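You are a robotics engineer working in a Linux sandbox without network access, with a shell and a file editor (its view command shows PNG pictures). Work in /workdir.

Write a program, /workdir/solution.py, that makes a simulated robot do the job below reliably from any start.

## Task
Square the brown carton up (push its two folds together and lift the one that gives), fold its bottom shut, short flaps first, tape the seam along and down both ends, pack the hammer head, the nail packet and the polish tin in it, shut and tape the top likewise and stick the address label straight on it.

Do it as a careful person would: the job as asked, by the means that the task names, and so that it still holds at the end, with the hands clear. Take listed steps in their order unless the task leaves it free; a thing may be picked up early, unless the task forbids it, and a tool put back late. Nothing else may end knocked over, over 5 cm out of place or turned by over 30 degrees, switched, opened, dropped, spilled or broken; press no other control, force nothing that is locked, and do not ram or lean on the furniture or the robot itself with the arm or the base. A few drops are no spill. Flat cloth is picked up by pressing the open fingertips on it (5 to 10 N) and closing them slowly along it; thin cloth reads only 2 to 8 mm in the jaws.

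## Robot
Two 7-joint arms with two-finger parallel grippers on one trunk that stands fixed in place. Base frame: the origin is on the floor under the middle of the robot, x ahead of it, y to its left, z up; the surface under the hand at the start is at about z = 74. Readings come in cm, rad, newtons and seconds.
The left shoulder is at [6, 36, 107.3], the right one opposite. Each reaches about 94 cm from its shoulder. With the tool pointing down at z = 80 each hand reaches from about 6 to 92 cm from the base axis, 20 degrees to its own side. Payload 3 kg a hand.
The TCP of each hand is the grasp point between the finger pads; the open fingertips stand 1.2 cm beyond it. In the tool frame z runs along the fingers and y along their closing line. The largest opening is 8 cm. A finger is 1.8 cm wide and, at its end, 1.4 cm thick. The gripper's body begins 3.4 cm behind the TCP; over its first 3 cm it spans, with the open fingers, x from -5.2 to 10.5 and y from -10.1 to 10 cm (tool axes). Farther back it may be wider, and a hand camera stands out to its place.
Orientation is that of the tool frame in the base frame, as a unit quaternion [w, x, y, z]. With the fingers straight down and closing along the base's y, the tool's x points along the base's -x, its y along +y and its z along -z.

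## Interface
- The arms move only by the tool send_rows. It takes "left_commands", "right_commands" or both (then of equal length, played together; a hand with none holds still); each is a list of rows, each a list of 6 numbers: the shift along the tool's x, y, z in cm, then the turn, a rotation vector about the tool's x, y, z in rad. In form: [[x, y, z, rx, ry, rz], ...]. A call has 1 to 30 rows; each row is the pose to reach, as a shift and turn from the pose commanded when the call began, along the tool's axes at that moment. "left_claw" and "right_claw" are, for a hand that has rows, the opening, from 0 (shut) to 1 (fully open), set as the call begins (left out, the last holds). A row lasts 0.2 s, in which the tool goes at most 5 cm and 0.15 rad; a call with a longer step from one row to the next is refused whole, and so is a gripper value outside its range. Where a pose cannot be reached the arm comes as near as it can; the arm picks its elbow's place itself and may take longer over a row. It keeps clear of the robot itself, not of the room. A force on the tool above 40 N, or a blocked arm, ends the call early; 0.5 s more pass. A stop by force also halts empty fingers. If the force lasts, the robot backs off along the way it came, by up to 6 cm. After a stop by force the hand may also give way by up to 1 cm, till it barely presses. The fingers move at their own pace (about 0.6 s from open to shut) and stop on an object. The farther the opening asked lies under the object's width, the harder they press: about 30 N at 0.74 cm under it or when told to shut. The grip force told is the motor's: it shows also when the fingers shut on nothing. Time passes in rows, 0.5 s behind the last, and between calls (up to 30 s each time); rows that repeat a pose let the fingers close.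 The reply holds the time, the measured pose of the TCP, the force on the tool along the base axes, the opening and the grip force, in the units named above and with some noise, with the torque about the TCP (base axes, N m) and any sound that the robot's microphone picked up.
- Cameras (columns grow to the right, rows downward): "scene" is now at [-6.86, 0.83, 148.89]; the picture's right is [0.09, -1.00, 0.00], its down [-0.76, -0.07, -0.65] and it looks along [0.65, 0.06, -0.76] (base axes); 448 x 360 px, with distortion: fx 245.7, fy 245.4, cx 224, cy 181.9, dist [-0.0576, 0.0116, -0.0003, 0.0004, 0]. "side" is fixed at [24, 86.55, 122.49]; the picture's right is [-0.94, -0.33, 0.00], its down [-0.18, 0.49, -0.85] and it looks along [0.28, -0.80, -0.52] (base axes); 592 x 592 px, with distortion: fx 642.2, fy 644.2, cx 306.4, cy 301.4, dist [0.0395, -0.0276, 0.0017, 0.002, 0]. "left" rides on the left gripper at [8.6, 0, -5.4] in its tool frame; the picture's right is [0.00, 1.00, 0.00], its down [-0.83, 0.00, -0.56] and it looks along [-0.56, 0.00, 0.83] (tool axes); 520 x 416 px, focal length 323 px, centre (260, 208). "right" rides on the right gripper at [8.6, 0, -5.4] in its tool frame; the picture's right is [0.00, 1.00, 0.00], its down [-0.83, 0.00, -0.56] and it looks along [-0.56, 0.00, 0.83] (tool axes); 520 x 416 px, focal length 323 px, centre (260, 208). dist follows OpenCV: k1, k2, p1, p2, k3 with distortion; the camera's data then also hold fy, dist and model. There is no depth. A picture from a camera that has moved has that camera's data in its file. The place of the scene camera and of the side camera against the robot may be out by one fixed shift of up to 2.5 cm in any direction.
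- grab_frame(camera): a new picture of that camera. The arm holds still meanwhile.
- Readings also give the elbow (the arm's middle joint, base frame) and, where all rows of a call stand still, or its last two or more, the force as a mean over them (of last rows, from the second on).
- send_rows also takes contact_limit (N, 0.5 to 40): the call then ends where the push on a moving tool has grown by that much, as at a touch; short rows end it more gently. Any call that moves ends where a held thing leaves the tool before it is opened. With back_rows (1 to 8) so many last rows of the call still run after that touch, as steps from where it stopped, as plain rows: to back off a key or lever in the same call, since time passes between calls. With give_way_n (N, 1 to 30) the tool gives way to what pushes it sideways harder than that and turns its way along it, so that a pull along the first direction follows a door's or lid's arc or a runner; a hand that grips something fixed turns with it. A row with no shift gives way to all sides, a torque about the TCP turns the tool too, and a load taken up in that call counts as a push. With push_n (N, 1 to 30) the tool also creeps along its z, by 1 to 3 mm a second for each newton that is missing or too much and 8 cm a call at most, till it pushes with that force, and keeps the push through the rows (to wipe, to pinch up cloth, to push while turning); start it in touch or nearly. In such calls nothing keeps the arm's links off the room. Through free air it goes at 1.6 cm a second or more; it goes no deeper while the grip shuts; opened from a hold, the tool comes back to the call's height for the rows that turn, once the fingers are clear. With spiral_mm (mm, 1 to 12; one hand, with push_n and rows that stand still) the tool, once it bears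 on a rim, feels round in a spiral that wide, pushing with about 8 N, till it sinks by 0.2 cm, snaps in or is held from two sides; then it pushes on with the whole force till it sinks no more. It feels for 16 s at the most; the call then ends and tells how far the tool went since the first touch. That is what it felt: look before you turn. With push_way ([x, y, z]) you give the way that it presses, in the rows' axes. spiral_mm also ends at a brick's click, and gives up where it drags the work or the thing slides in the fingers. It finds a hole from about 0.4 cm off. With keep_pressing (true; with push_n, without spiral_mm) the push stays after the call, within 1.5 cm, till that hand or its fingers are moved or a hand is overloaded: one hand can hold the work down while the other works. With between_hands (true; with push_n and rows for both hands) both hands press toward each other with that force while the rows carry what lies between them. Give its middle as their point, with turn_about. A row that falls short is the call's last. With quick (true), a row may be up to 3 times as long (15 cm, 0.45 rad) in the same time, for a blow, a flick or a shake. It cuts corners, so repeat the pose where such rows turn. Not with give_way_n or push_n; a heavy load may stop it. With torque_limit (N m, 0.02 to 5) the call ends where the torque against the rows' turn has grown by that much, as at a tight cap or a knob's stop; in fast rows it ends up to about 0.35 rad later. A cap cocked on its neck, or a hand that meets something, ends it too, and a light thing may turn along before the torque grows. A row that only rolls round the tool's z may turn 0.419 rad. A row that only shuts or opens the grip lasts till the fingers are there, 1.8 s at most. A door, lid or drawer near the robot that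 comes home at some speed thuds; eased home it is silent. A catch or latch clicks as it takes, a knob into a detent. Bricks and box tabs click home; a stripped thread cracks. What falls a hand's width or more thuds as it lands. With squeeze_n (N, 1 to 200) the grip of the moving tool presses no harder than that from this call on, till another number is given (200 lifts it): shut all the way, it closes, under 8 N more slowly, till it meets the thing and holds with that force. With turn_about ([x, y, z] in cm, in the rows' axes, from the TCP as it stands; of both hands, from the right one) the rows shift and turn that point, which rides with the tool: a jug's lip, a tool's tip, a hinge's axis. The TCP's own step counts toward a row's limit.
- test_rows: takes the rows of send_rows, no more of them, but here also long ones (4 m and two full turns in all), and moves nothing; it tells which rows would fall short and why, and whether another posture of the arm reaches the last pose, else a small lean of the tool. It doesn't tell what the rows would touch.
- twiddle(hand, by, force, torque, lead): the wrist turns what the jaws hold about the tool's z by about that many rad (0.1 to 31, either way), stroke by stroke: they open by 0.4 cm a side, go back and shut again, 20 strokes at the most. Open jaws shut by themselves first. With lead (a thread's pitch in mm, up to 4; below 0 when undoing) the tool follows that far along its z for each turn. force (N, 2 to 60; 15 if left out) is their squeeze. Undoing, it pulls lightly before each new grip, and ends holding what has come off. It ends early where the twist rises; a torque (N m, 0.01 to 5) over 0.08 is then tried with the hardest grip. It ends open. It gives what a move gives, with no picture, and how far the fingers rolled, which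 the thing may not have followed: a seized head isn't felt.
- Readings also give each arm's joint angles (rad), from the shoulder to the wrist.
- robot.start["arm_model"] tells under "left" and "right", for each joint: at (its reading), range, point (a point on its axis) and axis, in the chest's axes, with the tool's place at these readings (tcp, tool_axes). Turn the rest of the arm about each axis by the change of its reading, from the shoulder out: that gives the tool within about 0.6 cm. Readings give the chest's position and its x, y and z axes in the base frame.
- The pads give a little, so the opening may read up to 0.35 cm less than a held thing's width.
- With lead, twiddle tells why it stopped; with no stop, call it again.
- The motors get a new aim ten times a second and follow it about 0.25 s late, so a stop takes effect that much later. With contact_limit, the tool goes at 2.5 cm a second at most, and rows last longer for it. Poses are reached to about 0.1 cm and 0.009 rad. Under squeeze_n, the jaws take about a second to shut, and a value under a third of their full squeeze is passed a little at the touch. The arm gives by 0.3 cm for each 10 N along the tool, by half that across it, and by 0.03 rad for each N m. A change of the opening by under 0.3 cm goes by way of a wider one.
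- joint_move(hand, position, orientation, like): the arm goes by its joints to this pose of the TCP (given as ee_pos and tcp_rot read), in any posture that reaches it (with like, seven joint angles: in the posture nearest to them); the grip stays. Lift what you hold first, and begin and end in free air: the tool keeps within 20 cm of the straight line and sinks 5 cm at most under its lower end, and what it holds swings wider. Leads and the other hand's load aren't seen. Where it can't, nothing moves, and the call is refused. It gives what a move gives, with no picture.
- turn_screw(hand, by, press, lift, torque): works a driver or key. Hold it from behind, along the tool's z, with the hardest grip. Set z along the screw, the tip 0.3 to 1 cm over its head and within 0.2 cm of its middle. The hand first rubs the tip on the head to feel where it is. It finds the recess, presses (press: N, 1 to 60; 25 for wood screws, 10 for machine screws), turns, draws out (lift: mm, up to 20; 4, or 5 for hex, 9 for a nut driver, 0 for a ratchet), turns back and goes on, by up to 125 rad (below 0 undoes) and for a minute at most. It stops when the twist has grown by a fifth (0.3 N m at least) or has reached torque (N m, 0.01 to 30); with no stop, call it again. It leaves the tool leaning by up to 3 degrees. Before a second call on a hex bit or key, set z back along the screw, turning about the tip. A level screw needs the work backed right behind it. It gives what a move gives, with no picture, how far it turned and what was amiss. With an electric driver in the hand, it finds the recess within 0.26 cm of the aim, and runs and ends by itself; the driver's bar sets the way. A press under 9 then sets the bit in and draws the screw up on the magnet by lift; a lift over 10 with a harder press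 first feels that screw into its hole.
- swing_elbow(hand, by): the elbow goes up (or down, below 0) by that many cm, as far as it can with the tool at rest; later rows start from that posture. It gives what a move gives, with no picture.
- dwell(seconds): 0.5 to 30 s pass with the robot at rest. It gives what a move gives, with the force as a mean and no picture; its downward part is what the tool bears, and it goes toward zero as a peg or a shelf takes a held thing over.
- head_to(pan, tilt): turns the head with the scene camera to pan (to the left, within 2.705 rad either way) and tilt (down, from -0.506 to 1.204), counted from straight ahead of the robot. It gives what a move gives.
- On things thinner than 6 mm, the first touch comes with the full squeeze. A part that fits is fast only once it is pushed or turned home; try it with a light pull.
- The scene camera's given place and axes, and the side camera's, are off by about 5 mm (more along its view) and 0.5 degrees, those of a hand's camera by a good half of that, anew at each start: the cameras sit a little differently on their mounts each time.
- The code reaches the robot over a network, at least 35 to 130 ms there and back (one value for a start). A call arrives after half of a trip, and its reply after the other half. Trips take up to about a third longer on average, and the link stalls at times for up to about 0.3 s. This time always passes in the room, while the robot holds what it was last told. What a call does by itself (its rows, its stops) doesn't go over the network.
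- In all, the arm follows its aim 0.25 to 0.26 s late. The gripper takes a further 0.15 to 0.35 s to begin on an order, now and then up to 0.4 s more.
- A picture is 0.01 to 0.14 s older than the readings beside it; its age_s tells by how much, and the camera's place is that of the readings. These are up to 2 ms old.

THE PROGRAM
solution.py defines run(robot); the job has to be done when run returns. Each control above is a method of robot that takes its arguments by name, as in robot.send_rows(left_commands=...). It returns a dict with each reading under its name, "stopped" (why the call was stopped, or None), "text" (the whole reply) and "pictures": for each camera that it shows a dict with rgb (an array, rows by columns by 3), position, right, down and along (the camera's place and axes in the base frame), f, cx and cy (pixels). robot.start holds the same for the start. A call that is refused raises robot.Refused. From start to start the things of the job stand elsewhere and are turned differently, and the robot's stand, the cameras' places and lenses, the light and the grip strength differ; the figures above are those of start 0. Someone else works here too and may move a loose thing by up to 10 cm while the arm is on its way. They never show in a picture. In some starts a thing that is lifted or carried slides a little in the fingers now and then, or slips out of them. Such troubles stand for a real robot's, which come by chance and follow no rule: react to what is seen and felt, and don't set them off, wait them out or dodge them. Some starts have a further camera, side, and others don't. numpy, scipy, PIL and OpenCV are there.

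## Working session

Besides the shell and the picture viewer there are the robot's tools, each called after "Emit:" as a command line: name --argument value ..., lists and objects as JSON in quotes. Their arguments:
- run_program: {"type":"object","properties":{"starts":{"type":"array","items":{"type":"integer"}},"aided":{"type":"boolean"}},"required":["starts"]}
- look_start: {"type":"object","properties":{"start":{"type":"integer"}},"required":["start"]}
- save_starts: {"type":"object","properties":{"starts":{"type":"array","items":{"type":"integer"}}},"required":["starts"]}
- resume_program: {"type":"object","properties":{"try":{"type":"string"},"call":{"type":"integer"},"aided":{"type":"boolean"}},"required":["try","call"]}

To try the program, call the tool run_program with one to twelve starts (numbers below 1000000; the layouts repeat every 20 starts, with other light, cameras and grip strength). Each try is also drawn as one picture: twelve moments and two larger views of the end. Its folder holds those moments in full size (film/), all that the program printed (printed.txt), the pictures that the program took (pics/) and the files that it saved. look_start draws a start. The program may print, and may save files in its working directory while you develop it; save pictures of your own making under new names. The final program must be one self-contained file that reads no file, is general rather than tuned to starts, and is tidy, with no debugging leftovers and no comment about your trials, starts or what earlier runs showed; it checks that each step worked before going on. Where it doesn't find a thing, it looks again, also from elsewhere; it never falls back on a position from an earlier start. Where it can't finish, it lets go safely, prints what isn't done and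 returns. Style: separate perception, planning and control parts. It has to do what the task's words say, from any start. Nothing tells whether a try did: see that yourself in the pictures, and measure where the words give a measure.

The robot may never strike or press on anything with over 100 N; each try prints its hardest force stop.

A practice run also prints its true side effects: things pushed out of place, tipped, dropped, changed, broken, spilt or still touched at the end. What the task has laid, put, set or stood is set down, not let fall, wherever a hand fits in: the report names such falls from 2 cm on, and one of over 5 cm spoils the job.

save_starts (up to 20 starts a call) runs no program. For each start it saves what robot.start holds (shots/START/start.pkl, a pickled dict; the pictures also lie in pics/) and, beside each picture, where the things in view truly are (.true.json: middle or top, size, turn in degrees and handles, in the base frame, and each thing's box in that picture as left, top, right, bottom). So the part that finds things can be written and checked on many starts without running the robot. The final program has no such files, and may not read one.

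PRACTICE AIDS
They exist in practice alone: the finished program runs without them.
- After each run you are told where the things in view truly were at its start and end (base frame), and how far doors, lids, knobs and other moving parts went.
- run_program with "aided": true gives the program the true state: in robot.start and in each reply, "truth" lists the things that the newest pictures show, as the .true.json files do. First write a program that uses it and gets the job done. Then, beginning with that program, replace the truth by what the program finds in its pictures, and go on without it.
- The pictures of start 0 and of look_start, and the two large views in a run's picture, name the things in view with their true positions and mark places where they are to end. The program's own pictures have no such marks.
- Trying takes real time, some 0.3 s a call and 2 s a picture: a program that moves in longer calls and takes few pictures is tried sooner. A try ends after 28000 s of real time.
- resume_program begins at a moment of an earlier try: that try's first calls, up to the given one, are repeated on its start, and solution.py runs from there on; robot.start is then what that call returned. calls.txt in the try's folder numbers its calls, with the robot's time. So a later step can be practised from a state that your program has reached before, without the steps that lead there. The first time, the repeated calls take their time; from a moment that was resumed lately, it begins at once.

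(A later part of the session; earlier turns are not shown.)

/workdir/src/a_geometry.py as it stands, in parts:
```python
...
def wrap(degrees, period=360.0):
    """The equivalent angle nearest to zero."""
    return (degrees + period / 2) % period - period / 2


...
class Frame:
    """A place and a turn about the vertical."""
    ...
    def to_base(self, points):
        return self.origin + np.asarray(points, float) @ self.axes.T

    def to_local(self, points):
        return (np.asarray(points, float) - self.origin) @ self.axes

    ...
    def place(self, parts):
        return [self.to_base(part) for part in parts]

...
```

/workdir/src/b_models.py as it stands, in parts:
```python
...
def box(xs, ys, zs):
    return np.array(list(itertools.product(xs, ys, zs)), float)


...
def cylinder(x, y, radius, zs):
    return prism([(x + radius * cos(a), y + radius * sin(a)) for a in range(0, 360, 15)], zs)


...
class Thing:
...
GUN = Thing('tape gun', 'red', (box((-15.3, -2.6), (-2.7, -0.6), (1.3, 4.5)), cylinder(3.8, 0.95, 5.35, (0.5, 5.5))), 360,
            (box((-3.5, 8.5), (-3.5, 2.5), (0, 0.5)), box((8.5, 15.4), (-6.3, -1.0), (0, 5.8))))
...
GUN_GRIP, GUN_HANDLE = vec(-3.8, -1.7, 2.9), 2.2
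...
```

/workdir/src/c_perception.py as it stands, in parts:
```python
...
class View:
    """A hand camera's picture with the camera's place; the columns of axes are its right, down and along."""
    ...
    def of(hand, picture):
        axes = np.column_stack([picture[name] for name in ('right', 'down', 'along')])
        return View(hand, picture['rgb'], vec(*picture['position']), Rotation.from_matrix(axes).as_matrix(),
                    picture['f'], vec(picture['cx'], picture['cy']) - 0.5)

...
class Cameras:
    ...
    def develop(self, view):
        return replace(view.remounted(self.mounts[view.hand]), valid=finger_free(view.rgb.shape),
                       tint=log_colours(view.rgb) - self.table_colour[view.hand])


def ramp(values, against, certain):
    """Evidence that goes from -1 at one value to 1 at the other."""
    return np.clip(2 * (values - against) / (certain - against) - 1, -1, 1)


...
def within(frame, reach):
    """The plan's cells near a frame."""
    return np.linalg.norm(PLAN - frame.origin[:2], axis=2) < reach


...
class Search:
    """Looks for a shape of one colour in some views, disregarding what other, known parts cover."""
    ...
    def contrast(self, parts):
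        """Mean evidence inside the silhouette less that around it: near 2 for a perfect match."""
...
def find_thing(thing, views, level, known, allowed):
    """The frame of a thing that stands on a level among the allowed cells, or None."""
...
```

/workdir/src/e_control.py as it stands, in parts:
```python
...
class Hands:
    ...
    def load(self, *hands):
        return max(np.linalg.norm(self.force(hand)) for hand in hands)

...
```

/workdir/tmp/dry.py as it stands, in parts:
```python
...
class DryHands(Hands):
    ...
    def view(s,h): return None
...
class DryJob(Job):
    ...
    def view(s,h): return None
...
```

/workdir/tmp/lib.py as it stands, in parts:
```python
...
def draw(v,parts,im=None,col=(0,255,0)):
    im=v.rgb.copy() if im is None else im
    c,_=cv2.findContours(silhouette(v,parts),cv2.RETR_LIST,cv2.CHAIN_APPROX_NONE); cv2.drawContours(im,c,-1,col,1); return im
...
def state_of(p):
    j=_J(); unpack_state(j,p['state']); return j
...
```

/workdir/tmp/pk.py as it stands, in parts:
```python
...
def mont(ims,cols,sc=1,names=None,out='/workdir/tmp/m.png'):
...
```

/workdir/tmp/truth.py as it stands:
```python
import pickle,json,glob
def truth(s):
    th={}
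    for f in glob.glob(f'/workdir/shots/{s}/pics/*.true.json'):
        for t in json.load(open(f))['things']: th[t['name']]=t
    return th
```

```bash
cd /workdir; sed -n 1,340p src/f_job.py
```

```text
# ======================================================================================================
# The job
# ======================================================================================================

def check(condition, complaint):
    if not condition:
        raise Trouble(complaint)


class Job:
    """The steps of the job, each of which looks first, acts and then checks its result."""

    def __init__(self, robot):
        self.hands = Hands(robot)
        self.first_views = [View.of(hand, picture) for hand, picture in robot.start['pictures'].items() if hand in SIDE]
        self.arms = {hand: Arm(robot.start['arm_model'][hand], vec(*robot.start['chest position'])) for hand in SIDE}
        self.cameras = self.table = self.site = self.carton = None
        self.expected = None    # the state that the carton is being brought into
        self.pinning = False    # whether the left hand is holding the flaps down
        self.places = {}        # the frame of each thing that lies on the table
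        self.held = None        # the hand that carries something, that thing and the pose for putting it back
        self.rests = {}         # where each thing lay that was taken up and is not back yet

    def steps(self):
        return [('find the things', self.survey),
                ('square the carton up', self.square_up),
                ('stand the carton on its top', self.stand_up),
                ('fold the short bottom flaps', self.fold_short_flaps),
                ('turn the seam into reach', self.spin),
                ('shut and tape the bottom', self.shut_and_tape),
                ('turn the carton upright', self.overturn),
                ('spread the long top flaps', self.splay),
                *[(f'pack the {item.name}', lambda item=item: self.pack(item)) for item in ITEMS],
                ('fold the short top flaps', self.fold_short_flaps),
                ('shut and tape the top', self.shut_and_tape),
                ('stick the label on', self.label)]

    # ---- looking

    @property
    def height(self):
        """The height at which the hands pass over the carton and the small things."""
        tops = [np.vstack(carton.bulk)[:, 2].max() for carton in (self.carton, self.expected) if carton]
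        return max([TABLE_HEIGHT + FEEDER_TOP] + tops) + HEADROOM

    @property
    def free_arms(self):
        return {hand: arm for hand, arm in self.arms.items() if hand == 'right' or not self.pinning}

    def view(self, hand):
        return self.cameras.develop(self.hands.view(hand))

    def parts(self, *leaving_out):
        """The parts of all that is on the table or will be put back on it, but for some things."""
        parts = [part for thing, place in (*self.places.items(), *self.rests.items()) if thing not in leaving_out for part in place.place(thing.bulk)]
        return parts + (self.carton.bulk if self.carton and FLAT not in leaving_out else [])

    def obstacles(self, *leaving_out, also=()):
        return Obstacles([*self.parts(*leaving_out), *PEDESTALS, *also])

    def point_cameras(self, frame, poses):
        """Bring the hands that are free as near to their poses as they can get, each on its own side; returns those hands."""
        poses = {hand: pose for hand, pose in poses.items() if hand in self.free_arms}
        for hand, pose in poses.items():
            if SIDE[hand] * (self.hands.aim[hand][0] - frame.origin)[1] < -12:
                self.hands.travel(self.height, frame, **{hand: pose})
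        with contextlib.suppress(Short):
            self.hands.travel(self.height, frame, FULL_OPENING, hold=3, **poses)
        return list(poses)

    def photograph(self, viewpoints):
        middle = Frame(vec(0, 6, TABLE_HEIGHT))
        return [self.hands.view(hand) for numbers in viewpoints for hand in self.point_cameras(middle, survey_poses(*numbers))]

    def find(self, thing, views, reach=None):
        """Look for a thing in some views, within a reach of its last place or anywhere, and note where it is."""
        allowed = on_table(self.table) & (within(self.places[thing], reach) if reach else True)
        arguments = (views, TABLE_HEIGHT, self.parts(thing), allowed)
        found = (find_feeder(*arguments) if thing is FEEDER else find_flat(*arguments, self.places.get(FLAT)) if thing is FLAT
                 else find_thing(thing, *arguments))
        if found:
            self.places[thing] = found
        return found

    def find_again(self, thing, views):
        """Look for a thing near its last place, and then all over the table."""
        found = self.find(thing, views, 14)
        for viewpoints in (SURVEY, SECOND_SURVEY):
            if not found:
                views = views + [self.cameras.develop(view) for view in self.photograph(viewpoints)]
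                found = self.find(thing, views)
        check(found, f'the {thing.name} is not to be seen')
        return found

    def look_out(self):
        """Views from opposite corners of the site, by the hands that are free."""
        hands = self.point_cameras(lookout_frame(self.site), lookout_poses())
        for hand in hands:
            self.hands.unwind(hand)
        return [self.view(hand) for hand in hands]

    def look_at_carton(self, *alternatives):
        """Find the carton as it should be now, as it was, or in one of some other states; returns the views."""
        guesses, views = [guess for guess in (self.expected, self.carton, *alternatives) if guess], self.look_out()
        known = hand_parts(self.hands.pose('left'), self.hands.width('left')) if self.pinning else ()
        found = find_carton(views, guesses, known)
        if not found:
            views += [self.cameras.develop(view) for view in self.photograph(SURVEY)]
            found = find_carton(views, guesses, known)
        check(found, 'the carton does not look as it should')
        self.carton, self.expected = found, None
        return views

    def sees_inside(self, item):
        """Look down into the carton for an item."""
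        pose = self.carton.frame.pose(viewpoint((-3, 0, 33), 0, 20))
        self.make_way('left', pose)
        self.hands.travel(self.height, opening=FULL_OPENING, hold=3, left=pose)
        return coloured_area([self.view('left')], item.colour, self.carton.frame.moved(3.5 * EZ), LENGTH / 2 - 1, WIDTH / 2 - 1) > 9

    def survey(self):
        views, wanted = list(self.first_views), (LEAFLET, FEEDER, GUN, FLAT, TIN, PACKET, HAMMER)
        for viewpoints in (SURVEY, SECOND_SURVEY):
            views += self.photograph(viewpoints)
            self.cameras, self.places = Cameras(views, TABLE_HEIGHT), {}
            developed = [self.cameras.develop(view) for view in views]
            self.table = find_table(developed, TABLE_HEIGHT)
            missing = [thing.name for thing in wanted if not self.find(thing, developed)]
            if not missing:
                break
        check(not missing, 'not found: ' + ', '.join(missing))

    def choose_site(self, work, yaws, movable):
        """Choose the best frame for some work: clear of what must stay put and, if that can be, of movable things and near
        the carton. Returns its room (1 is ample)."""
        near = self.carton.frame if self.carton else self.places[FLAT]
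        loose = [Obstacles(self.places[thing].place(thing.bulk)) for thing in movable]

        def cost(frame):
            return 0.005 * frame.gap(near) + 0.1 * sum(thing.clearance(frame.to_base(work.low_space)) < 1.3 for thing in loose)

        self.site, room = work.best_frame(self.arms, Obstacles(self.parts(FLAT, *movable)), self.table, yaws, cost)
        return room

    # ---- handling loose things

    def make_way(self, hand, goal):
        """Park the other hand if it stands near the way to a goal."""
        other, = set(SIDE) - {hand}
        if not self.pinning and SIDE[hand] * (goal[0] - self.hands.aim[other][0])[1] < 33:
            aside = np.clip(SIDE[other] * goal[0][1] + 34, 54, 68)
            self.hands.travel(self.height, **{other: (vec(44, aside * SIDE[other], TABLE_HEIGHT + 35), upright())})

    def approach(self, thing, plan, height):
        """Bring a hand over a thing until it has seen it stay in place. plan() gives the hand, its pose and maybe more."""
        for _ in range(4):
            planned = plan()
            check(planned, f'no hand gets at the {thing.name}')
            hand, pose, *more = planned
            before = self.places[thing]
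            self.make_way(hand, pose)
            over = shifted(pose, height * EZ)
            self.hands.travel(self.height, opening=FULL_OPENING, hold=3, **{hand: over})
            now = self.find_again(thing, [self.view(hand)]).nearest_turn(before, min(thing.period, 180) if thing in ITEMS else 360)
            if before.gap(now) < 1.2 and abs(now.yaw - before.yaw) < 10 and np.allclose(self.hands.aim[hand][0], over[0], atol=1):
                return hand, now.pose(before.local_pose(pose)), *more
        raise Trouble(f'the {thing.name} does not stay in one place')

    def pick_up(self, thing, height):
        """Grasp a thing on the table, after dragging it to where a hand gets at it if need be; returns that hand."""
        def grasp():
            return plan_grasps(thing, [self.places[thing]], self.obstacles(thing), self.free_arms)[0]

        def plan():
            if not grasp():
                self.clear_away([GUN] if thing is GUN else [item for item in ITEMS if item in self.places], self.site.origin[None], self.carton.bulk)
            return grasp()

        hand, pose = self.approach(thing, plan, height)
        self.hands.go(hand, shifted(pose, 4.5 * EZ), opening=grasp_opening(thing))
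        check(not self.hands.touch(hand, pose, 6, step=0.6), f'the fingers met something beside the {thing.name}')
        self.hands.grip(hand, 0)
        check(min(grasp_width(thing), thing.size[2]) - 0.6 < self.hands.width(hand) < grasp_width(thing) + 0.6, f'the {thing.name} is not in the fingers')
        self.held = hand, thing, self.rests.setdefault(thing, self.places[thing]).pose(self.places[thing].local_pose(pose))
        return hand

    def set_down(self, hand, pose):
        """Lower what a hand holds until it, or the hand, is borne, and let go."""
        self.hands.touch(hand, shifted(pose, -1.5 * EZ), 3)
        self.hands.grip(hand, self.hands.width(hand) + 1.0, 4)
        self.held = None
        self.hands.shift(hand, 14 * EZ)

    def put_back(self):
        hand, thing, pose = self.held
        self.hands.go(hand, shifted(pose, 18 * EZ), shifted(pose, 2.5 * EZ), hold=3)
        self.set_down(hand, pose)
        self.places[thing] = self.rests[thing]

    def drag(self, thing, plan):
        """Drag a thing under the fingertips; plan() gives the hand, its pose and the shift."""
        hand, pose, shift = self.approach(thing, plan, 15 if thing is GUN else 13)
        if thing is GUN:
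            self.rests.setdefault(GUN, self.places[GUN])
        self.make_way(hand, shifted(pose, shift))
        self.hands.go(hand, shifted(pose, 0.8 * EZ), opening=DRAG_OPENING)
        self.hands.push(8, **{hand: []})
        with contextlib.suppress(Trouble):     # the look that follows tells how far the thing came
            self.hands.push(8, step=1.0, hold=2, **{hand: [shifted(self.hands.aim[hand], shift)]})
        self.places[thing] = Frame(self.places[thing].origin + (self.hands.aim[hand][0] - pose[0]) * (1, 1, 0), self.places[thing].yaw)
        self.hands.shift(hand, 3 * EZ, (15 if thing is GUN else 13) * EZ)
        self.hands.grip(hand, FULL_OPENING)
        self.find_again(thing, [self.view(hand)])

    def clear_away(self, things, space, bulk):
        """Drag things out of a space (points), to where a hand can lift them beside some bulk. Returns whether any needed it."""
        def good(thing, places, spare, *ignored):
            grasps = plan_grasps(thing, places, self.obstacles(FLAT, thing, *ignored, also=bulk), self.free_arms, spare)
            return [grasp and Obstacles(place.place(thing.bulk)).clearance(space) > 1 + 1.5 * spare for place, grasp in zip(places, grasps)]

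        def plan(thing, *ignored):
            plans = (plan_drag(thing, self.places[thing], self.obstacles(thing, *ignored), self.table, self.free_arms,
                               lambda places: good(thing, places, spare, *ignored)) for spare in (0.9, 0.3))
            return next(filter(None, plans), None)

        for drags in range(9):
            misplaced = [thing for thing in things if not good(thing, [self.places[thing]], 0)[0]]
            if not misplaced:
                return drags > 0
            thing = max(misplaced, key=lambda thing: self.places[thing].gap(self.site))
            if not plan(thing):
                others = [item for item in ITEMS if item in things and item is not thing]
                past_others = plan(thing, *others)
                check(past_others, f'there is no free place for the {thing.name}')
                body = self.places[thing].to_base(1.5 * cloud(thing.bulk))
                self.clear_away(others, np.vstack([space, *[body + share * past_others[2] for share in np.linspace(0, 1, 9)]]), bulk)
            self.drag(thing, lambda: plan(thing))
        raise Trouble('the things stay in the way')

    # ---- squaring up

    def lay_out(self):
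        """Slide the flat carton to a site with room for opening it, after clearing the way there."""
        work, yaws = squaring_work(), (-15, -10, -5, 0)
        if self.choose_site(work, yaws, ITEMS) < 0.45:
            self.choose_site(work, yaws, (*ITEMS, GUN))
        for _ in range(5):
            flat = self.places[FLAT]
            turn = wrap(self.site.yaw - flat.yaw)
            in_place = flat.gap(self.site) < 0.9 and abs(turn) < 3
            goal = flat if in_place else Frame(self.site.origin, flat.yaw + np.clip(turn, -100, 100))
            way, swept = plan_slide(flat, goal, self.parts(FLAT, *ITEMS), self.parts(FLAT, LEAFLET, FEEDER, GUN), self.table)
            self.clear_away((*ITEMS, GUN), np.vstack([swept, self.site.to_base(work.low_space)]), [])
            if self.find_again(FLAT, self.look_out()).gap(flat) > 1.2:
                continue
            if in_place:
                return
            self.slide(self.places[FLAT], way)
            self.find_again(FLAT, self.look_out())
        raise Trouble('the flat carton did not follow the fingers')

    def slide(self, flat, way):
        hands = self.hands
        hands.travel(self.height, flat, 2.5, **sliding_poses(way[-1].yaw - flat.yaw, 2.2))
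        hands.push(8, left=[], right=[])
        for first in range(0, len(way), 20):
            grip, part = {hand: flat.local_pose(hands.aim[hand]) for hand in SIDE}, way[first:first + 20]
            hands.push(8, step=2.0, swing=0.1, hold=2, **together(*[held_at(frame, grip) for frame in part]))
            flat = self.places[FLAT] = part[-1]

    def break_open(self, flat):
        """Push the flat carton's folds together and lift the right one, which gives."""
        hands = self.hands
        hands.travel(self.height, flat, 4.8, **fold_grip(1.1, 0.8))
        hands.move(flat, step=0.4, **together(fold_grip(1.1), fold_grip(0.5)))
        hands.move(flat, step=0.15, hold=3, **together(fold_grip(-0.3)))
        check(2 < hands.load('left', 'right') < 24, 'the folds are not between the fingers')
        slack = (10 - hands.load('left', 'right')) * FOLD_GIVE
        hands.move(flat, step=0.15, **together(fold_grip(-0.3 - slack)))
        hands.shift('right', 1.2 * EZ, step=0.3)
        hands.move(flat, step=0.1, hold=5, **together(opening_poses(*OPENING[0, :-1], 1.22 + slack)))
        hands.move(flat, step=0.15, **together(opening_poses(*OPENING[0])))
        self.expected = Carton(flat, (30,))
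        hands.move(flat, hold=3, **opening_way(OPENING[:4]))
        check(1.5 < hands.load('left', 'right') < 15, 'the fold did not give')

    def square_up(self):
        """Open the carton and bend its walls past square, since they spring back."""
        hands = self.hands
        if self.carton:
            middle = self.site.to_local(self.carton.frame.origin)[1]
            flat, keys = self.carton.frame.moved(-middle * EY), reopening_keys(self.carton.bends[0], middle)
            hands.travel(self.height, flat, 4.8, **opening_poses(*keys[0, :-1], -1.5))
            hands.move(flat, step=0.3, **together(opening_poses(*keys[0])))
        else:
            self.lay_out()
            flat, keys = self.places[FLAT], OPENING[3:]
            self.break_open(flat)
            del self.places[FLAT]
        self.expected = Carton(flat.moved(LYING_PLACE), (84,))
        hands.move(flat, hold=3, **opening_way(keys))
        hands.wait(25)
        hands.move(flat, hold=3, **opening_way(EASING))
        hands.move(step=0.6, **{hand: [shifted(hands.aim[hand], flat.axes @ by)] for hand, by in (('left', (0, 5, 3)), ('right', (0, -6, 0)))})
        self.look_at_carton()
        check(72 < self.carton.bends[0] < 105, 'the carton is not square')

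    def turn_over(self, grip, middle, result, end, heights, opening):
        """Squeeze the carton at the height of its middle, turn it as grip says at some heights, and set it down in an end frame."""
        hands, squeeze = self.hands, -0.5
        start, end = self.carton.frame.moved(middle * EZ), end.moved(result.stance.middle * EZ)
        hands.travel(self.height, start, opening, **grip(0, 1.8))
        hands.move(start, step=0.3, hold=3, **together(grip(0, squeeze)))
        check(6 < hands.load('left', 'right') < 25, 'the carton is not between the hands')
        self.expected, frames = result, [start.toward(end, share) for share in np.linspace(0, 1, len(heights))]
        hands.move(step=1.5, swing=0.1, hold=2, **together(*[
            held_at(Frame(vec(*frame.origin[:2], TABLE_HEIGHT + height), frame.yaw), grip(share, squeeze))
            for frame, share, height in zip(frames, np.linspace(0, 1, len(heights)), heights)]))
        hands.move(end.moved(EZ), step=1.5, **together(grip(1, squeeze)))
        hands.move(end, step=0.4, hold=2, **together(grip(1, squeeze)))
        hands.move(end, step=0.6, **together(grip(1, 1.0), held_at(Frame(5 * EZ), grip(1, 2.5))))
        self.look_at_carton()

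    def stand_up(self):
        if self.carton.stance is None:
            shares, end = np.linspace(0, 1, 10), self.site.moved(STANDING_PLACE)
            self.turn_over(standing_grip, FLANK, Carton(end.moved(turn=-90), OPEN, BOTTOM_UP), end,
                           FLANK + 1 + 4.3 * shares + 3 * sin(180 * shares), 4.4)
        check(self.carton.stance is BOTTOM_UP, 'the carton does not stand')

    def overturn(self):
        self.look_at_carton()
        if self.carton.stance is BOTTOM_UP:
            self.turn_over(overturning_grip, BOTTOM_UP.middle, Carton(self.site, OPEN, UPRIGHT), self.site.moved(0.1 * EZ),
                           17.5 - 2.5 * np.linspace(0, 1, 21) ** 3, FULL_OPENING)
        check(self.carton.stance is UPRIGHT, 'the carton is not upright')

    # ---- folding
```

```bash
cd /workdir; sed -n 340,669p src/f_job.py
```

```text
    # ---- folding

    def sweep(self, poses, *keys, **options):
        """Move through poses(angle, reach) for some (angle, reach) keys."""
        return self.hands.move(self.carton.frame, step=1.0, hold=2, **options, **together(*[poses(*key) for key in keys]))

    def fold_short_flaps(self):
        """Bend the short flaps far past level and hold them, so that they stay level when let go."""
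        def poses(angle, reach):
            return short_flap_poses(self.carton.stance, angle, reach)

        self.expected = replace(self.carton, bends=self.carton.bends[:2] + (88,))
        self.hands.travel(self.height, self.carton.frame, FULL_OPENING, **poses(-15, 5.5))
        self.sweep(poses, (0, 5), (30, 4.5), (60, 4), (90, 3.3), (110, 3.2), (128, 3.2))
        for angle in range(136, 169, 8):
            self.sweep(poses, (angle, 3.2))
            if self.hands.load('left', 'right') > 12:
                break
        self.hands.wait(15)
        self.sweep(poses, (110, 3), (70, 3), (30, 5))
        self.hands.move(**{hand: [shifted(self.hands.aim[hand], by) for by in ((0, 0, 5), (0, 10 * side, 8))] for hand, side in SIDE.items()})
        self.look_at_carton()
        check(self.carton.bends[2] > 65, 'the short flaps did not stay folded')

    def spin(self):
        """Turn the carton on the table by one of its long flaps."""
        work = seam_work()
        self.choose_site(work, (-5, 0, 5, 10), ITEMS)
        hands, start, end = self.hands, self.carton.frame, self.site
        swept = [start.toward(end, share).to_base(cloud([box((-END, END), (-FLANK, FLANK), (1,))])) for share in np.linspace(0, 1, 9)]
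        if self.clear_away(ITEMS, np.vstack([*swept, end.to_base(work.low_space)]), Carton(end, SPREAD, UPRIGHT).bulk):
            self.look_at_carton()
            start = self.carton.frame
        self.make_way('left', start.pose(flap_pinch(10)))
        hands.travel(self.height, start, 4, left=flap_pinch(10))
        check(not hands.touch('left', flap_pinch(5.1), 4, start), 'the fingers met the flap')
        hands.grip('left', 0)
        check(0.1 < hands.width('left') < 1, 'the flap is not in the fingers')
        self.expected = replace(self.carton, frame=end)
        hands.go('left', *[start.toward(end, share).pose(flap_pinch(5.1)) for share in np.linspace(0, 1, 9)], swing=0.08, hold=2)
        hands.grip('left', 3.2, 4)
        self.look_at_carton()
        check(abs(self.carton.frame.yaw - end.yaw) < 10 and self.carton.frame.gap(end) < 3, 'the carton did not turn with its flap')

    def splay(self):
        """Bend the long flaps outward until they stay level, so that a hand can reach deep into the carton."""
        self.expected = replace(self.carton, bends=SPREAD)
        self.hands.travel(self.height, self.carton.frame, 4, **splaying_poses(10, 9))
        self.sweep(splaying_poses, (10, 6), (-10, 5.5), (-30, 5), *[(angle, 4.2) for angle in range(-50, -156, -15)])
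        self.hands.wait(10)
        self.sweep(splaying_poses, *[(angle, 4.5) for angle in range(-140, -49, 15)], (-40, 9))
        self.look_at_carton()
        check(max(self.carton.bends[:2]) < -70, 'the long flaps did not stay spread')

    def fold_long_flaps(self, *which):
        """Raise the long flaps on the sides of some hands if they are spread, fold them and hold them down."""
        def raising(*key):
            return {hand: raising_poses(*key)[hand] for hand in which}

        def folding(*key):
            return {hand: long_flap_poses(self.carton.stance, *key)[hand] for hand in which}

        bends = dict(zip(SIDE, self.carton.bends))
        self.expected = replace(self.carton, bends=(*{**bends, **dict.fromkeys(which, AJAR[0])}.values(), AJAR[2]))
        start = min(bends[hand] for hand in which)
        if start < -50:
            self.hands.travel(self.height, self.carton.frame, 4, **raising(SPREAD[0], 8))
            self.sweep(raising, *[(angle, np.interp(angle, (-75, -40), (6.4, 5.5))) for angle in np.linspace(SPREAD[0], 8, 9)])
            self.hands.wait(5)
            self.sweep(raising, (-15, 5.5), (-35, 5.5), (-45, 8.5))
        start = np.clip(start, -20, 0) - 22
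        self.hands.travel(self.height, self.carton.frame, 1.0, **folding(start, 9))
        self.sweep(folding, (start, 5.5))
        jammed = self.sweep(folding, (-10, 5.5), (15, 5), (30, 5), (45, 5), (60, 5), (75, 4.6), limits={'contact_limit': 16})
        check(not jammed, 'the long flaps catch on the short ones')
        self.sweep(folding, (85, 4.2), (93, 4))
        self.hands.wait(10)
        self.carton, self.expected = self.expected, None

    def shut_long_flaps(self):
        """Fold both long flaps, and end with the left hand pressing on both, astride the seam."""
        hands, frame, stance = self.hands, self.carton.frame, self.carton.stance

        def straddle(*key):
            return {'left': straddling_pose(stance, *key)}

        if self.carton.bends[0] < -50:
            # The contents keep the short flaps from being creased enough to stay level, so one hand holds them down.
            hands.travel(self.height, frame, FULL_OPENING, left=holding_pose(3))
            hands.go('left', holding_pose(-0.7), frame=frame, step=0.8)
            self.fold_long_flaps('right')
            hands.push(12, keep=True, right=[])
            hands.shift('left', (0, 1, 3), (0, 9, 10), frame=frame)
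            self.fold_long_flaps('left')
        else:
            self.fold_long_flaps('left', 'right')
            hands.push(12, keep=True, right=[])
        hands.go('left', *[long_flap_poses(stance, *key)['left'] for key in ((60, 5), (30, 5), (0, 6), (-10, 8))], frame=frame, step=1.0)
        hands.travel(frame.origin[2] + stance.top + 10, frame, STRADDLE_OPENING, **straddle(-10, 8))
        self.sweep(straddle, (-5, 6), (20, 5.2), (40, 5), (60, 4.5), (75, 4.2), (88, 3.8))
        self.pin()
        check(abs(frame.to_local(hands.pose('left')[0])[2] - straddle(90, 3.8)['left'][0][2]) < 0.7, 'the long flaps do not lie flat')
        hands.shift('right', (1, -1, 3), (3, -8, 8), frame=frame)
        self.carton = replace(self.carton, bends=SHUT)

    def pin(self):
        self.hands.push(17, keep=True, left=[])
        self.pinning = True

    # ---- taping

    def roller(self):
        """Where the right hand means the gun's roller to be, in the carton's frame."""
        position, axes = self.carton.frame.local_pose(self.hands.aim['right'])
        return position + axes @ ROLLER_IN_HAND

    def roll(self, *keys, force=None, way=None, **options):
        """Take the roller through (x, z, tilt) keys, pressing along a way if a force is given."""
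        poses, frame = [roller_pose(*key) for key in keys], self.carton.frame
        if force:
            return self.hands.push(force, unit(way), frame, **{'step': 0.5, 'hold': 3, **options}, right=poses)
        return self.hands.go('right', *poses, frame=frame, **{'step': 0.4, 'swing': 0.05, 'hold': 4, **options})

    def drag_on_roller(self):
        return (self.carton.frame.axes.T @ self.hands.force('right'))[0]

    def roll_along_wall(self, end, *keys):
        """Feel for the far (1) or the near (-1) wall and press the roller along it through (z, tilt) keys; returns the wall's x."""
        met = self.hands.touch('right', roller_pose(self.roller()[0] - 3.2 * end, *keys[0]), 2.5, self.carton.frame, 0.25)
        check(met, 'the roller does not meet the wall')
        touching, depth = self.roller()[0], TAPE_PRESSURE * roller_give(keys[0][1])
        for z, tilt in keys:
            for _ in range(4):
                self.roll((touching - end * depth, z, tilt))
                missing = TAPE_PRESSURE - end * self.drag_on_roller()
                if abs(missing) < 1.0 or missing > 0 and depth == MOST_GIVE:
                    break
                depth = min(depth + missing * roller_give(tilt), MOST_GIVE)
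            check(3 < end * self.drag_on_roller() < 9, 'the roller does not bear on the wall')
        return touching - end * ROLLER_RADIUS

    def tape_far_end(self):
        """Roll up the far wall and over its edge; returns the edge's x."""
        top, low = self.carton.stance.top, leg_end(self.carton.stance)
        self.roll(*taping_keys(self.carton.stance)[:3], step=4, swing=0.12)
        edge = self.roll_along_wall(1, (low, FAR_TILT), (low + 1.3, FAR_TILT), (low + 2.6, FAR_TILT), (top - 0.6, TOP_TILT))
        self.roll((self.roller()[0], top + 0.5, TOP_TILT), (edge + 0.1, top + 1.3, TOP_TILT), (edge, top + 1.8, TOP_TILT))
        for inward in (0.5, 1.0, 1.6):
            self.roll((self.roller()[0], top + 2, TOP_TILT), (edge - inward, top + 2, TOP_TILT), (edge - inward, top + 1.5, TOP_TILT), hold=1)
            self.roll((edge - inward, top + 1.5, TOP_TILT), force=7, way=-EZ, hold=6)
            if self.drag_on_roller() < 1.8:
                return edge
        raise Trouble('the roller does not get over the far edge')

    def roll_on_top(self, x, tilt):
        self.roll((x, self.roller()[2], tilt), force=7, way=-EZ)
        check(abs(self.drag_on_roller()) < 3.5 and abs(self.roller()[2] - ROLLER_RADIUS - self.carton.stance.top) < 2, 'the roller does not run on the seam')

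    def tape_seam(self, edge):
        """Roll to the near edge; on the way the left hand moves aside. Returns the height of the roller's middle on the lid."""
        for x in (7.5, 5):
            self.roll_on_top(x, TOP_TILT)
        level, way = self.roller()[2] + 0.2, steadying_way(self.carton.stance)
        if self.carton.frame.to_local(self.hands.aim['left'][0])[1] < 3:
            self.hands.go('left', *way, frame=self.carton.frame, step=2)
            self.pin()
        for x, tilt in ((-3, -20), (edge + 1.2, EDGE_TILT)):
            self.roll_on_top(x, tilt)
        return level

    def tape_near_end(self, edge, level):
        """Roll off the near edge and down the wall, and tip the gun up until its blade cuts the tape."""
        top, low, clear = level - ROLLER_RADIUS, leg_end(self.carton.stance), edge - ROLLER_RADIUS - 0.8
        self.roll((edge - 0.6, self.roller()[2], EDGE_TILT), (clear, self.roller()[2], EDGE_TILT - 8), (clear, top - 1.4, NEAR_TILT))
        wall = self.roll_along_wall(-1, *[(z, NEAR_TILT) for z in (top - 1.4, top - 0.7, low + 2, low + 0.3)])
        self.roll((self.roller()[0], low + 1, -55))
        wall += 0.4
        for tilt in (-45, -41, -39, -37, -35, -34, -33, -32):
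            self.hands.go('right', cutting_pose(wall, low + 1, tilt), frame=self.carton.frame, step=0.5, swing=0.05, hold=2)
            if self.hands.heard('snap'):
                break
            wall += 0.1 * (3.5 + self.drag_on_roller())
        check(self.hands.heard('snap'), 'the tape was not cut')
        self.roll(*taping_keys(self.carton.stance)[-3:], step=3, swing=0.12, hold=1)

    def take_gun(self):
        """Pick up the gun wherever it lies, and hold it up near its own place."""
        self.pick_up(GUN, 17)
        (x, y, _), axes = self.held[2]
        height = TABLE_HEIGHT + self.carton.stance.top + 13
        self.hands.travel(height, hold=3, right=(vec(min(x, 62), y, height), axes))

    def run_gun(self):
        self.look_at_carton()
        self.take_gun()
        near_edge = self.tape_far_end() - 2 * END
        self.tape_near_end(near_edge, self.tape_seam(near_edge))

    def return_gun(self):
        if not self.held:
            self.take_gun()
        self.put_back()
        self.hands.shift('right', 3 * EZ, opening=FULL_OPENING, hold=4)
        home, now = self.rests[GUN], self.find_again(GUN, [self.view('right')])
        check(home.gap(now) < 3 and abs(wrap(now.yaw - home.yaw)) < 15, 'the tape gun is not back in its place')
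        del self.rests[GUN]

    def shut_and_tape(self):
        if self.carton.bends == SHUT:
            self.hands.travel(self.height, self.carton.frame, STRADDLE_OPENING, left=shifted(straddling_pose(self.carton.stance, 90, 3.8), 0.6 * EZ))
            self.pin()
        else:
            self.shut_long_flaps()
        self.persist('run the tape gun over the seam', self.run_gun, self.free_hand)
        self.persist('put the tape gun back', self.return_gun, self.free_hand)
        self.hands.shift('left', (0, 2, 4), frame=self.carton.frame)
        self.pinning = False
        self.look_at_carton()
        for hand in self.point_cameras(self.carton.frame, end_viewpoints(self.carton.stance)):
            seam, leg = measure_tape(self.view(hand), self.carton, SIDE[hand])
            self.note('tape', hand, round(seam, 2), round(leg, 2))
            check(seam > 0.85 and leg > 0.75, 'the tape does not run along the seam and down both ends')

    def note(self, *what):
        pass

    # ---- packing

    def bring(self, item):
        """Carry an item into the carton and set it down there."""
        hands, frame = self.hands, self.carton.frame
        hand = self.pick_up(item, 13)
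        x, y, yaw = PACKING[item]
        aside = frame.to_local(hands.aim[hand][0])[1]
        height = CARRY_HEIGHT if abs(aside) > 15 else CARRY_HEIGHT + 7
        hands.travel(TABLE_HEIGHT + height, frame, **{hand: (vec(x, np.sign(aside) * 16, height), upright(yaw))})
        hands.go(hand, *[(vec(x, y, z), upright(yaw)) for z in (height, UPRIGHT.top - 1)], frame=frame, step=3, hold=3)
        check(hands.width(hand) > 2, f'the {item.name} slipped out')
        self.set_down(hand, frame.pose((vec(x, y, UPRIGHT.top - 3), upright(yaw))))

    def pack(self, item):
        if not (item in self.rests and self.sees_inside(item)):
            self.bring(item)
            check(self.sees_inside(item), f'the {item.name} is not in the carton')
        self.look_at_carton()
        del self.places[item], self.rests[item]

    # ---- labelling

    def label(self):
        hands = self.hands
        hand, _ = self.approach(FEEDER, lambda: ('left', self.places[FEEDER].pose((vec(-4, 0, FEEDER_TOP), upright()))), 11)
        feeder, frame = self.places[FEEDER], self.carton.frame
        around, held = label_scoop()
        hands.travel(TABLE_HEIGHT + 20, feeder, 2.2, left=shifted(around, (-3.5, 0, 0)))
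        hands.go('left', around, frame=feeder, step=0.8, hold=2)
        hands.go('left', around, held, frame=feeder, step=0.35, hold=4, opening=0)
        hands.shift('left', (0.3, 0, 2), (1.5, 0, 5), (2, 0, 10), frame=feeder, step=0.5, hold=2)
        hands.travel(TABLE_HEIGHT + 22, frame, left=label_laying_pose(5.9, 8))
        hands.go('left', *[label_laying_pose(*key) for key in ((6.3, 5.8), (7.2, 4.5), (7.8, 3.5))], frame=frame, step=0.4, hold=2)
        check(coloured_area([self.view('left')], LABEL.colour, frame.moved(LABEL_PLACE + 3 * EX), 2, 3) > 5, 'the label is not in the fingers')
        hands.travel(self.height, frame, DRAG_OPENING, right=shifted(label_pinning_pose(5), (0, -2, 0)))
        hands.go('right', label_pinning_pose(0.8), frame=frame, step=1.5)
        hands.push(6, keep=True, right=[])
        hands.grip('left', 1.6, 4)
        hands.shift('left', (-1, 0.5, 0), (-2.5, 1.5, 0), (-4, 4, 1), frame=frame, step=0.4)
        hands.shift('right', 4 * EZ, step=1.5)
        hands.travel(self.height, lookout_frame(self.site), FULL_OPENING, left=lookout_poses()['left'])
        for x in (3.3, 1.1, -1.1, -3.3):
            hands.travel(frame.origin[2] + UPRIGHT.top + 5, frame, 1.6, right=tip_at(LABEL_PLACE + vec(x, 0, 0.6), upright()))
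            hands.push(6, right=[])
        views = self.look_at_carton()
        frame = self.carton.frame
        label = find_thing(LABEL, views, frame.origin[2] + UPRIGHT.top, (), within(frame, 11))
        check(label, 'the label is not on the carton')
        self.note('label', frame.to_local(label.origin), wrap(label.yaw - frame.yaw, 180))
        check(abs(wrap(label.yaw - frame.yaw, 180)) < 5, 'the label is not straight')

    # ---- trying again

    def persist(self, name, step, recover):
        """Try a step up to three times, with a recovery before each new try."""
        for tried in range(3):
            try:
                if tried:
                    recover()
                return step()
            except Trouble as trouble:
                print(f'Trying to {name}: {trouble}.')
        raise Trouble(f'three tries to {name} failed')

    def free_hand(self):
        """Put back what a hand still carries."""
        if self.held and self.hands.width(self.held[0]) > 1:
            hand = self.held[0]
            x, _, z = self.hands.aim[hand][0] - self.site.origin * EX
            away = np.clip(x / 6, -2, 2)
            self.hands.shift(hand, (away, 0, 1), (away, 0, max(self.height + 13 - z, 9)), step=2)
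            self.put_back()
        self.held = None

    def let_go(self):
        """Put back what a hand still carries and draw both hands out of the work."""
        self.free_hand()
        self.pinning = False
        with contextlib.suppress(Short):
            self.hands.move(step=1.0, **{hand: [shifted(pose, -4 * pose[1][:, 2])] for hand, pose in self.hands.aim.items()})

    def recover(self):
        """Let go, and see what state the carton is in."""
        self.let_go()
        last = self.carton or self.expected
        if last:
            states = LYING_STATES if not last.stance else (AJAR,) if last.bends == SHUT else ()
            self.look_at_carton(*[replace(last, bends=bends) for bends in states])
            if not self.carton.stance and self.carton.bends[0] < 12:
                self.places[FLAT], self.carton = self.carton.frame, None


def run(robot):
    job = Job(robot)
    steps = job.steps()
    try:
        while steps:
            job.persist(*steps[0], job.recover)
            del steps[0]
    except Trouble:
        print('Not done: ' + '; '.join(name for name, _ in steps) + '.')
        with contextlib.suppress(Trouble):
            job.let_go()
```

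```bash
cd /workdir; cat tmp/lib.py tmp/j4.py tmp/j5.py tmp/ed.py tmp/lg.sh; cat tmp/pk.py; ls runs | tail -30
```

```text
import sys,time,pickle,glob,os; sys.path.insert(0,'/workdir/tmp')
from pk import *
from truth import truth
exec(''.join(open(f).read() for f in sorted(glob.glob('/workdir/src/[a-f]_*.py'))))
np.set_printoptions(precision=2,suppress=True,linewidth=200)
def prep(P,n=8):
    V=[View.of(p['cam'],p) for p in P]; C=Cameras(V[:n],74.0); return [C.develop(v) for v in V]
def draw(v,parts,im=None,col=(0,255,0)):
    im=v.rgb.copy() if im is None else im
    c,_=cv2.findContours(silhouette(v,parts),cv2.RETR_LIST,cv2.CHAIN_APPROX_NONE); cv2.drawContours(im,c,-1,col,1); return im
def fs(f): return 'None' if f is None else '(%.1f,%.1f,%.1f)'%(*f.origin[:2],f.yaw)
_d=open('/workdir/src/dev.py').read(); exec(_d[_d.index('THINGS ='):_d.index('def fs')]); exec(_d[_d.index('def unpack_state'):_d.index('class DevHands')])
class _J: pass
def state_of(p):
    j=_J(); unpack_state(j,p['state']); return j
def views_of(run,*calls):
    P=[p for p in pics(run) if p.get('call') in calls]; j=state_of(P[0]); return j,[j.cameras.develop(View.of(p['cam'],p)) for p in P],P
exec(open('tmp/lib.py').read())
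ims=[]
for c in (22,24):
    j,V,P=views_of('060_start93',c); v=V[0]
    f=find_thing(GUN,V,74.0,[p for t,F in j.places.items() if t is not GUN for p in F.place(t.bulk)],within(j.places[GUN],14)); print(fs(f))
    im=draw(v,f.place(GUN.parts)); im=draw(v,Frame(vec(47.4,-26.6,74),10).place(GUN.parts),im,(0,0,255)); ims+=[im,np.uint8((evidence(v,'red')+1)*127)]
mont(ims,2,1)
exec(open('tmp/lib.py').read())
R=sorted(glob.glob('runs/057_*')+glob.glob('runs/060_*'))
S={k:[] for k in ('hub','handle','roll','rollside','tin','table')}; G=[]
for r in R:
    M=pickle.load(open(r+'/shots.pkl','rb'))
    F=[f for f in sorted(glob.glob(r+'/pics/*.png'),key=lambda f:(int(f.split('/')[-1].split('_')[0]),f)) if 'left' in f or 'right' in f][-len(M):]
    L=open(r+'/log.txt').read().split('\n'); calls=[int(a.split()[0]) for a,b in zip(L,L[1:]) if 'picture' in a and 'found tape gun' in b]
    n=0
    for f,m in zip(F,M):
        if m['call'] in calls and m['state'] and 'red tape gun' in m['truth'] and n<4:
            t=m['truth']['red tape gun']
            if t.get('tilt',0)>3 or t['centre'][2]>77.3: continue
            n+=1; p=load(f); p.update(m); j=state_of(p); v=j.cameras.develop(View.of(p['cam'],p)); T=Frame(vec(*t['centre'][:2],74),t['yaw']); G.append((r,f,m,T))
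            def samp(pts):
                P=T.to_base(pts)[None]; ok=v.sample(v.valid,P)[0]>0.99; return v.sample(v.tint,P)[0][ok]
            ring=lambda r,z:[(3.8+r*cos(a),0.95+r*sin(a),z) for a in range(0,360,15)]
            S['hub'].append(samp(ring(2.5,5.5))); S['roll'].append(samp(ring(4.6,5.5))); S['handle'].append(samp([(x,-1.7,4.5) for x in range(-14,-3)])); S['table'].append(samp([(x,-6,0) for x in range(-14,-3)]))
pickle.dump([(r,f,m,T.origin,T.yaw) for r,f,m,T in G],open('tmp/gunset.pkl','wb')); print(len(G))
for k,a in S.items():
    if a: a=np.vstack(a); print(k,len(a),'red',np.percentile(a[:,0],(1,5,50,95,99)),'red-yel',np.percentile(a[:,0]-a[:,1],(1,5,50,95,99)))
def sub(f,a,b):
    f='/workdir/src/'+{'a':'a_geometry','b':'b_models','c':'c_perception','d':'d_planning','e':'e_control','f':'f_job'}.get(f,f)+'.py'
    s=open(f).read(); assert s.count(a)==1,(f,a[:60],s.count(a)); open(f,'w').write(s.replace(a,b))
def between(f,a,z,b):
    """replace from the start of a up to (not including) z"""
    g='/workdir/src/'+{'a':'a_geometry','b':'b_models','c':'c_perception','d':'d_planning','e':'e_control','f':'f_job'}.get(f,f)+'.py'
    s=open(g).read(); assert s.count(a)==1,(f,a[:60],s.count(a)); i=s.index(a); k=s.index(z,i+len(a)) if z else len(s); open(g,'w').write(s[:i]+b+s[k:])
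#!/bin/bash
# lg.sh RUN_start from-step [to-step]
awk -v a="$2" -v b="${3:-99}" '/^== /{f=($2>=a && $2<=b)} f' /workdir/runs/$1/log.txt | grep -v ' picture ' | sed -E "s/stopped in row [0-9]+ \(([a-z])[a-z]+ hand\): the force on the tool changed[^[]*(\[[^]]*\])?/TOUCH/; s/the force on the tool passed its limit/FORCE/; s/ \(the readings are from after.*//; s/ send / /; s/  +/ /g; s/heard: //" | cut -c1-${W:-170}
import pickle,glob,cv2,numpy as np,sys,json,os
def load(f):
    d=json.load(open(f[:-4]+'.json')); d={k:np.array(v) if isinstance(v,list) else v for k,v in d.items()}; d['rgb']=cv2.imread(f)[...,::-1].copy(); d['name']=f; d['cam']=f[:-4].split('_')[-1]; return d
def pics(run):
    """hand-camera pictures of a run in order; with stage/truth when the harness saved them"""
    r=glob.glob('/workdir/runs/%s*'%run)[0]
    P=[load(f) for f in sorted(glob.glob(r+'/pics/*.png'),key=lambda f:(int(f.split('/')[-1].split('_')[0]),f)) if 'left' in f or 'right' in f]
    if os.path.exists(r+'/shots.pkl'):
        M=pickle.load(open(r+'/shots.pkl','rb'))
        for p,m in zip(P[::-1],M[::-1]): p.update(m)
    return P
def mont(ims,cols,sc=1,names=None,out='/workdir/tmp/m.png'):
    h=max(i.shape[0] for i in ims); w=max(i.shape[1] for i in ims); T=[]
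    for k,i in enumerate(ims):
        t=np.zeros((h,w,3),np.uint8); t[:i.shape[0],:i.shape[1]]=i[...,::-1] if i.ndim==3 else i[...,None]
        t=cv2.resize(t,None,fx=sc,fy=sc,interpolation=cv2.INTER_CUBIC if sc>1 else cv2.INTER_AREA)
        if names: cv2.putText(t,names[k],(3,14),0,0.45,(0,255,255),1)
        T.append(t)
    while len(T)%cols: T.append(T[0]*0)
    cv2.imwrite(out,np.vstack([np.hstack(T[i:i+cols]) for i in range(0,len(T),cols)]))
def show(P,cols,sc): mont([p['rgb'] for p in P],cols,sc,['%s %s %s'%(p['name'].split('/')[-3][:3],p.get('call',p['name'].split('/')[-1][:-4]),p.get('stage','')) for p in P])
057_start32
057_start38
057_start40
057_start41
057_start44
057_start47
057_start48
057_start51
057_start52
057_start53
057_start55
058_start38
059_start61
059_start64
059_start67
059_start70
059_start72
059_start73
060_start80
060_start81
060_start84
060_start86
060_start87
060_start90
060_start91
060_start92
060_start93
060_start95
060_start96
060_start99
```

```bash
cd /workdir; cat > tmp/k1.py <<'EOF'
exec(open('tmp/lib.py').read())
G=pickle.load(open('tmp/gunset.pkl','rb'))
old_ev=evidence
def ev2(view,colour):
    if colour=='red':
        r,y,l=view.tint.transpose(2,0,1)
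        return cv2.GaussianBlur(ramp(r-y,0.15,0.45).astype(np.float32),(0,0),1.2)
    return old_ev(view,colour)
handle=box((-15.3, -2.6), (-2.7, -0.6), (1.3, 4.5))
G2=Thing('tape gun','red',(handle,cylinder(3.8,0.95,3.65,(5.2,5.6))),360)
res=[]
for mode in ('old','new'):
    evidence=old_ev if mode=='old' else ev2
    E=[]
    for r,f,m,o,yaw in G[::2]:
        p=load(f); p.update(m); j=state_of(p); v=j.cameras.develop(View.of(p['cam'],p)); T=Frame(o,yaw)
        th=GUN if mode=='old' else G2
        fr=find_thing(th,[v],74.0,[q for t,F in j.places.items() if t is not GUN for q in F.place(t.bulk)],within(T,14))
        if fr is None: E.append([9,9,9,0]); print('none',r,f); continue
        d=T.to_local(fr.to_base(GUN_GRIP))-GUN_GRIP
        E.append([d[0],d[1],wrap(fr.yaw-yaw),Search([v],'red').contrast(fr.place(th.parts))])
    E=np.array(E); print(mode,'mean',np.median(E,0),'max',np.abs(E).max(0),'p90',np.percentile(np.abs(E),90,axis=0),'min contrast',E[:,3].min())
    res.append(E)
print(np.hstack(res))
EOF
time python tmp/k1.py
```

```text
old mean [-0.86 -0.09 -0.3   1.38] max [2.22 0.35 2.97 1.54] p90 [1.98 0.26 2.18 1.47] min contrast 1.236693028830663
new mean [6.63 0.   0.74 1.84] max [ 15.42   6.67 174.39   1.88] p90 [ 15.24   1.5  150.6    1.86] min contrast 1.7653305649738265
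[[   0.19   -0.18    0.36    1.46    0.03   -0.15    0.55    1.78]
 [   0.41   -0.14    0.39    1.41   -0.04   -0.13    0.69    1.8 ]
 [   0.21   -0.12    0.37    1.44   -0.06   -0.1     0.81    1.78]
 [   0.32   -0.14    0.33    1.43    0.15   -0.12    0.47    1.8 ]
 [  -1.67   -0.29   -2.05    1.38   15.39    4.48  174.39    1.86]
 [  -1.74   -0.29   -2.26    1.37   13.11   -3.19  114.89    1.86]
 [  -1.73   -0.34   -2.97    1.38   -0.17   -0.11    0.19    1.83]
 [  -1.77   -0.35   -2.58    1.37   -0.17   -0.11    0.15    1.83]
 [  -1.82   -0.23   -2.18    1.38   -0.2    -0.05    0.29    1.82]
 [  -1.76   -0.26   -2.45    1.39   15.31    1.31  151.25    1.84]
 [  -1.83   -0.05   -0.03    1.35   -0.02   -0.      0.32    1.83]
 [  -1.85   -0.07   -0.37    1.35   15.29    0.48  144.94    1.86]
 [   0.15   -0.09    0.3     1.48   -0.08   -0.09    0.4     1.8 ]
 [  -0.05   -0.05   -0.58    1.37   15.15    0.22  142.8     1.84]
 [   0.07    0.02    0.34    1.54   -0.08    0.04    0.63    1.77]
 [   0.18   -0.01   -0.13    1.47   -0.12    0.03    0.54    1.77]
 [   0.09   -0.03    0.49    1.45   -0.18   -0.02    0.54    1.79]
 [   0.25   -0.01   -0.28    1.4    -0.18    0.05    0.04    1.77]
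 [   0.05   -0.03   -0.04    1.45   -0.07   -0.01    0.27    1.79]
 [   0.26   -0.16   -0.26    1.31   -0.11   -0.06    0.49    1.78]
 [   0.11   -0.06    0.47    1.49   -0.04   -0.04    0.7     1.79]
 [  -2.22   -0.14   -0.69    1.28   15.42    1.25  150.53    1.88]
 [  -2.22   -0.22   -1.43    1.24   14.66    6.26 -172.8     1.87]
 [   0.19   -0.08    0.57    1.42    0.06   -0.05    0.79    1.78]
 [   0.3    -0.04    0.4     1.42    0.14   -0.01    0.52    1.79]
 [   0.09   -0.05   -0.29    1.37   14.75   -0.9   134.5     1.85]
 [   0.02   -0.05   -0.31    1.39   14.76   -0.83  135.03    1.85]
 [   0.04   -0.02    0.2     1.38   15.16    0.21  142.74    1.85]
 [   0.05   -0.03   -0.04    1.38   14.75   -0.86  134.48    1.85]
 [  -1.93   -0.07   -1.02    1.38   -0.06    0.01    0.13    1.84]
 [  -1.93   -0.05   -0.47    1.38   15.21    0.17  142.78    1.87]
 [  -1.98   -0.15   -0.46    1.38   15.18    0.25  143.85    1.86]
 [  -1.93   -0.18   -0.64    1.38   14.46    6.67 -168.69    1.86]
 [  -1.98   -0.12   -0.78    1.4    15.16    0.23  143.4     1.86]
 [  -1.96   -0.16   -0.86    1.4    15.19    0.27  143.82    1.86]
 [  -1.93   -0.11   -0.78    1.37   15.24    0.4   144.68    1.86]
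 [  -1.94   -0.08    0.05    1.37   15.21    0.34  144.25    1.86]
 [   0.16   -0.02    0.39    1.48   -0.01   -0.02    0.51    1.8 ]
 [  -1.97   -0.12   -0.34    1.38   15.17    0.29  143.72    1.86]
 [  -2.03   -0.09   -0.66    1.38   15.16    0.25  143.46    1.86]]
real	1m16.090s
user	1m14.894s
sys	0m0.725s
```

```bash
cd /workdir; cat > tmp/k2.py <<'EOF'
exec(open('tmp/lib.py').read())
G=pickle.load(open('tmp/gunset.pkl','rb'))
old_ev=evidence
def evidence(view,colour):
    if colour=='red':
        r,y,l=view.tint.transpose(2,0,1)
        return cv2.GaussianBlur(ramp(r-y,0.15,0.45).astype(np.float32),(0,0),1.2)
    return old_ev(view,colour)
handle=box((-15.3, -2.6), (-2.7, -0.6), (1.3, 4.5))
G2=Thing('tape gun','red',(handle,cylinder(3.8,0.95,3.65,(5.2,5.6))),360)
ims=[]
for k in (0,4,13,21):
    r,f,m,o,yaw=G[2*k]
    p=load(f); p.update(m); j=state_of(p); v=j.cameras.develop(View.of(p['cam'],p)); T=Frame(o,yaw)
    fr=find_thing(G2,[v],74.0,[q for t,F in j.places.items() if t is not GUN for q in F.place(t.bulk)],within(T,14))
    im=draw(v,fr.place(G2.parts)); im=draw(v,T.place(G2.parts),im,(0,0,255)); ims+=[im,np.uint8((evidence(v,'red')+1)*127)]
mont(ims,4,0.8)
EOF
python tmp/k2.py
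```

```text
(no output)
```

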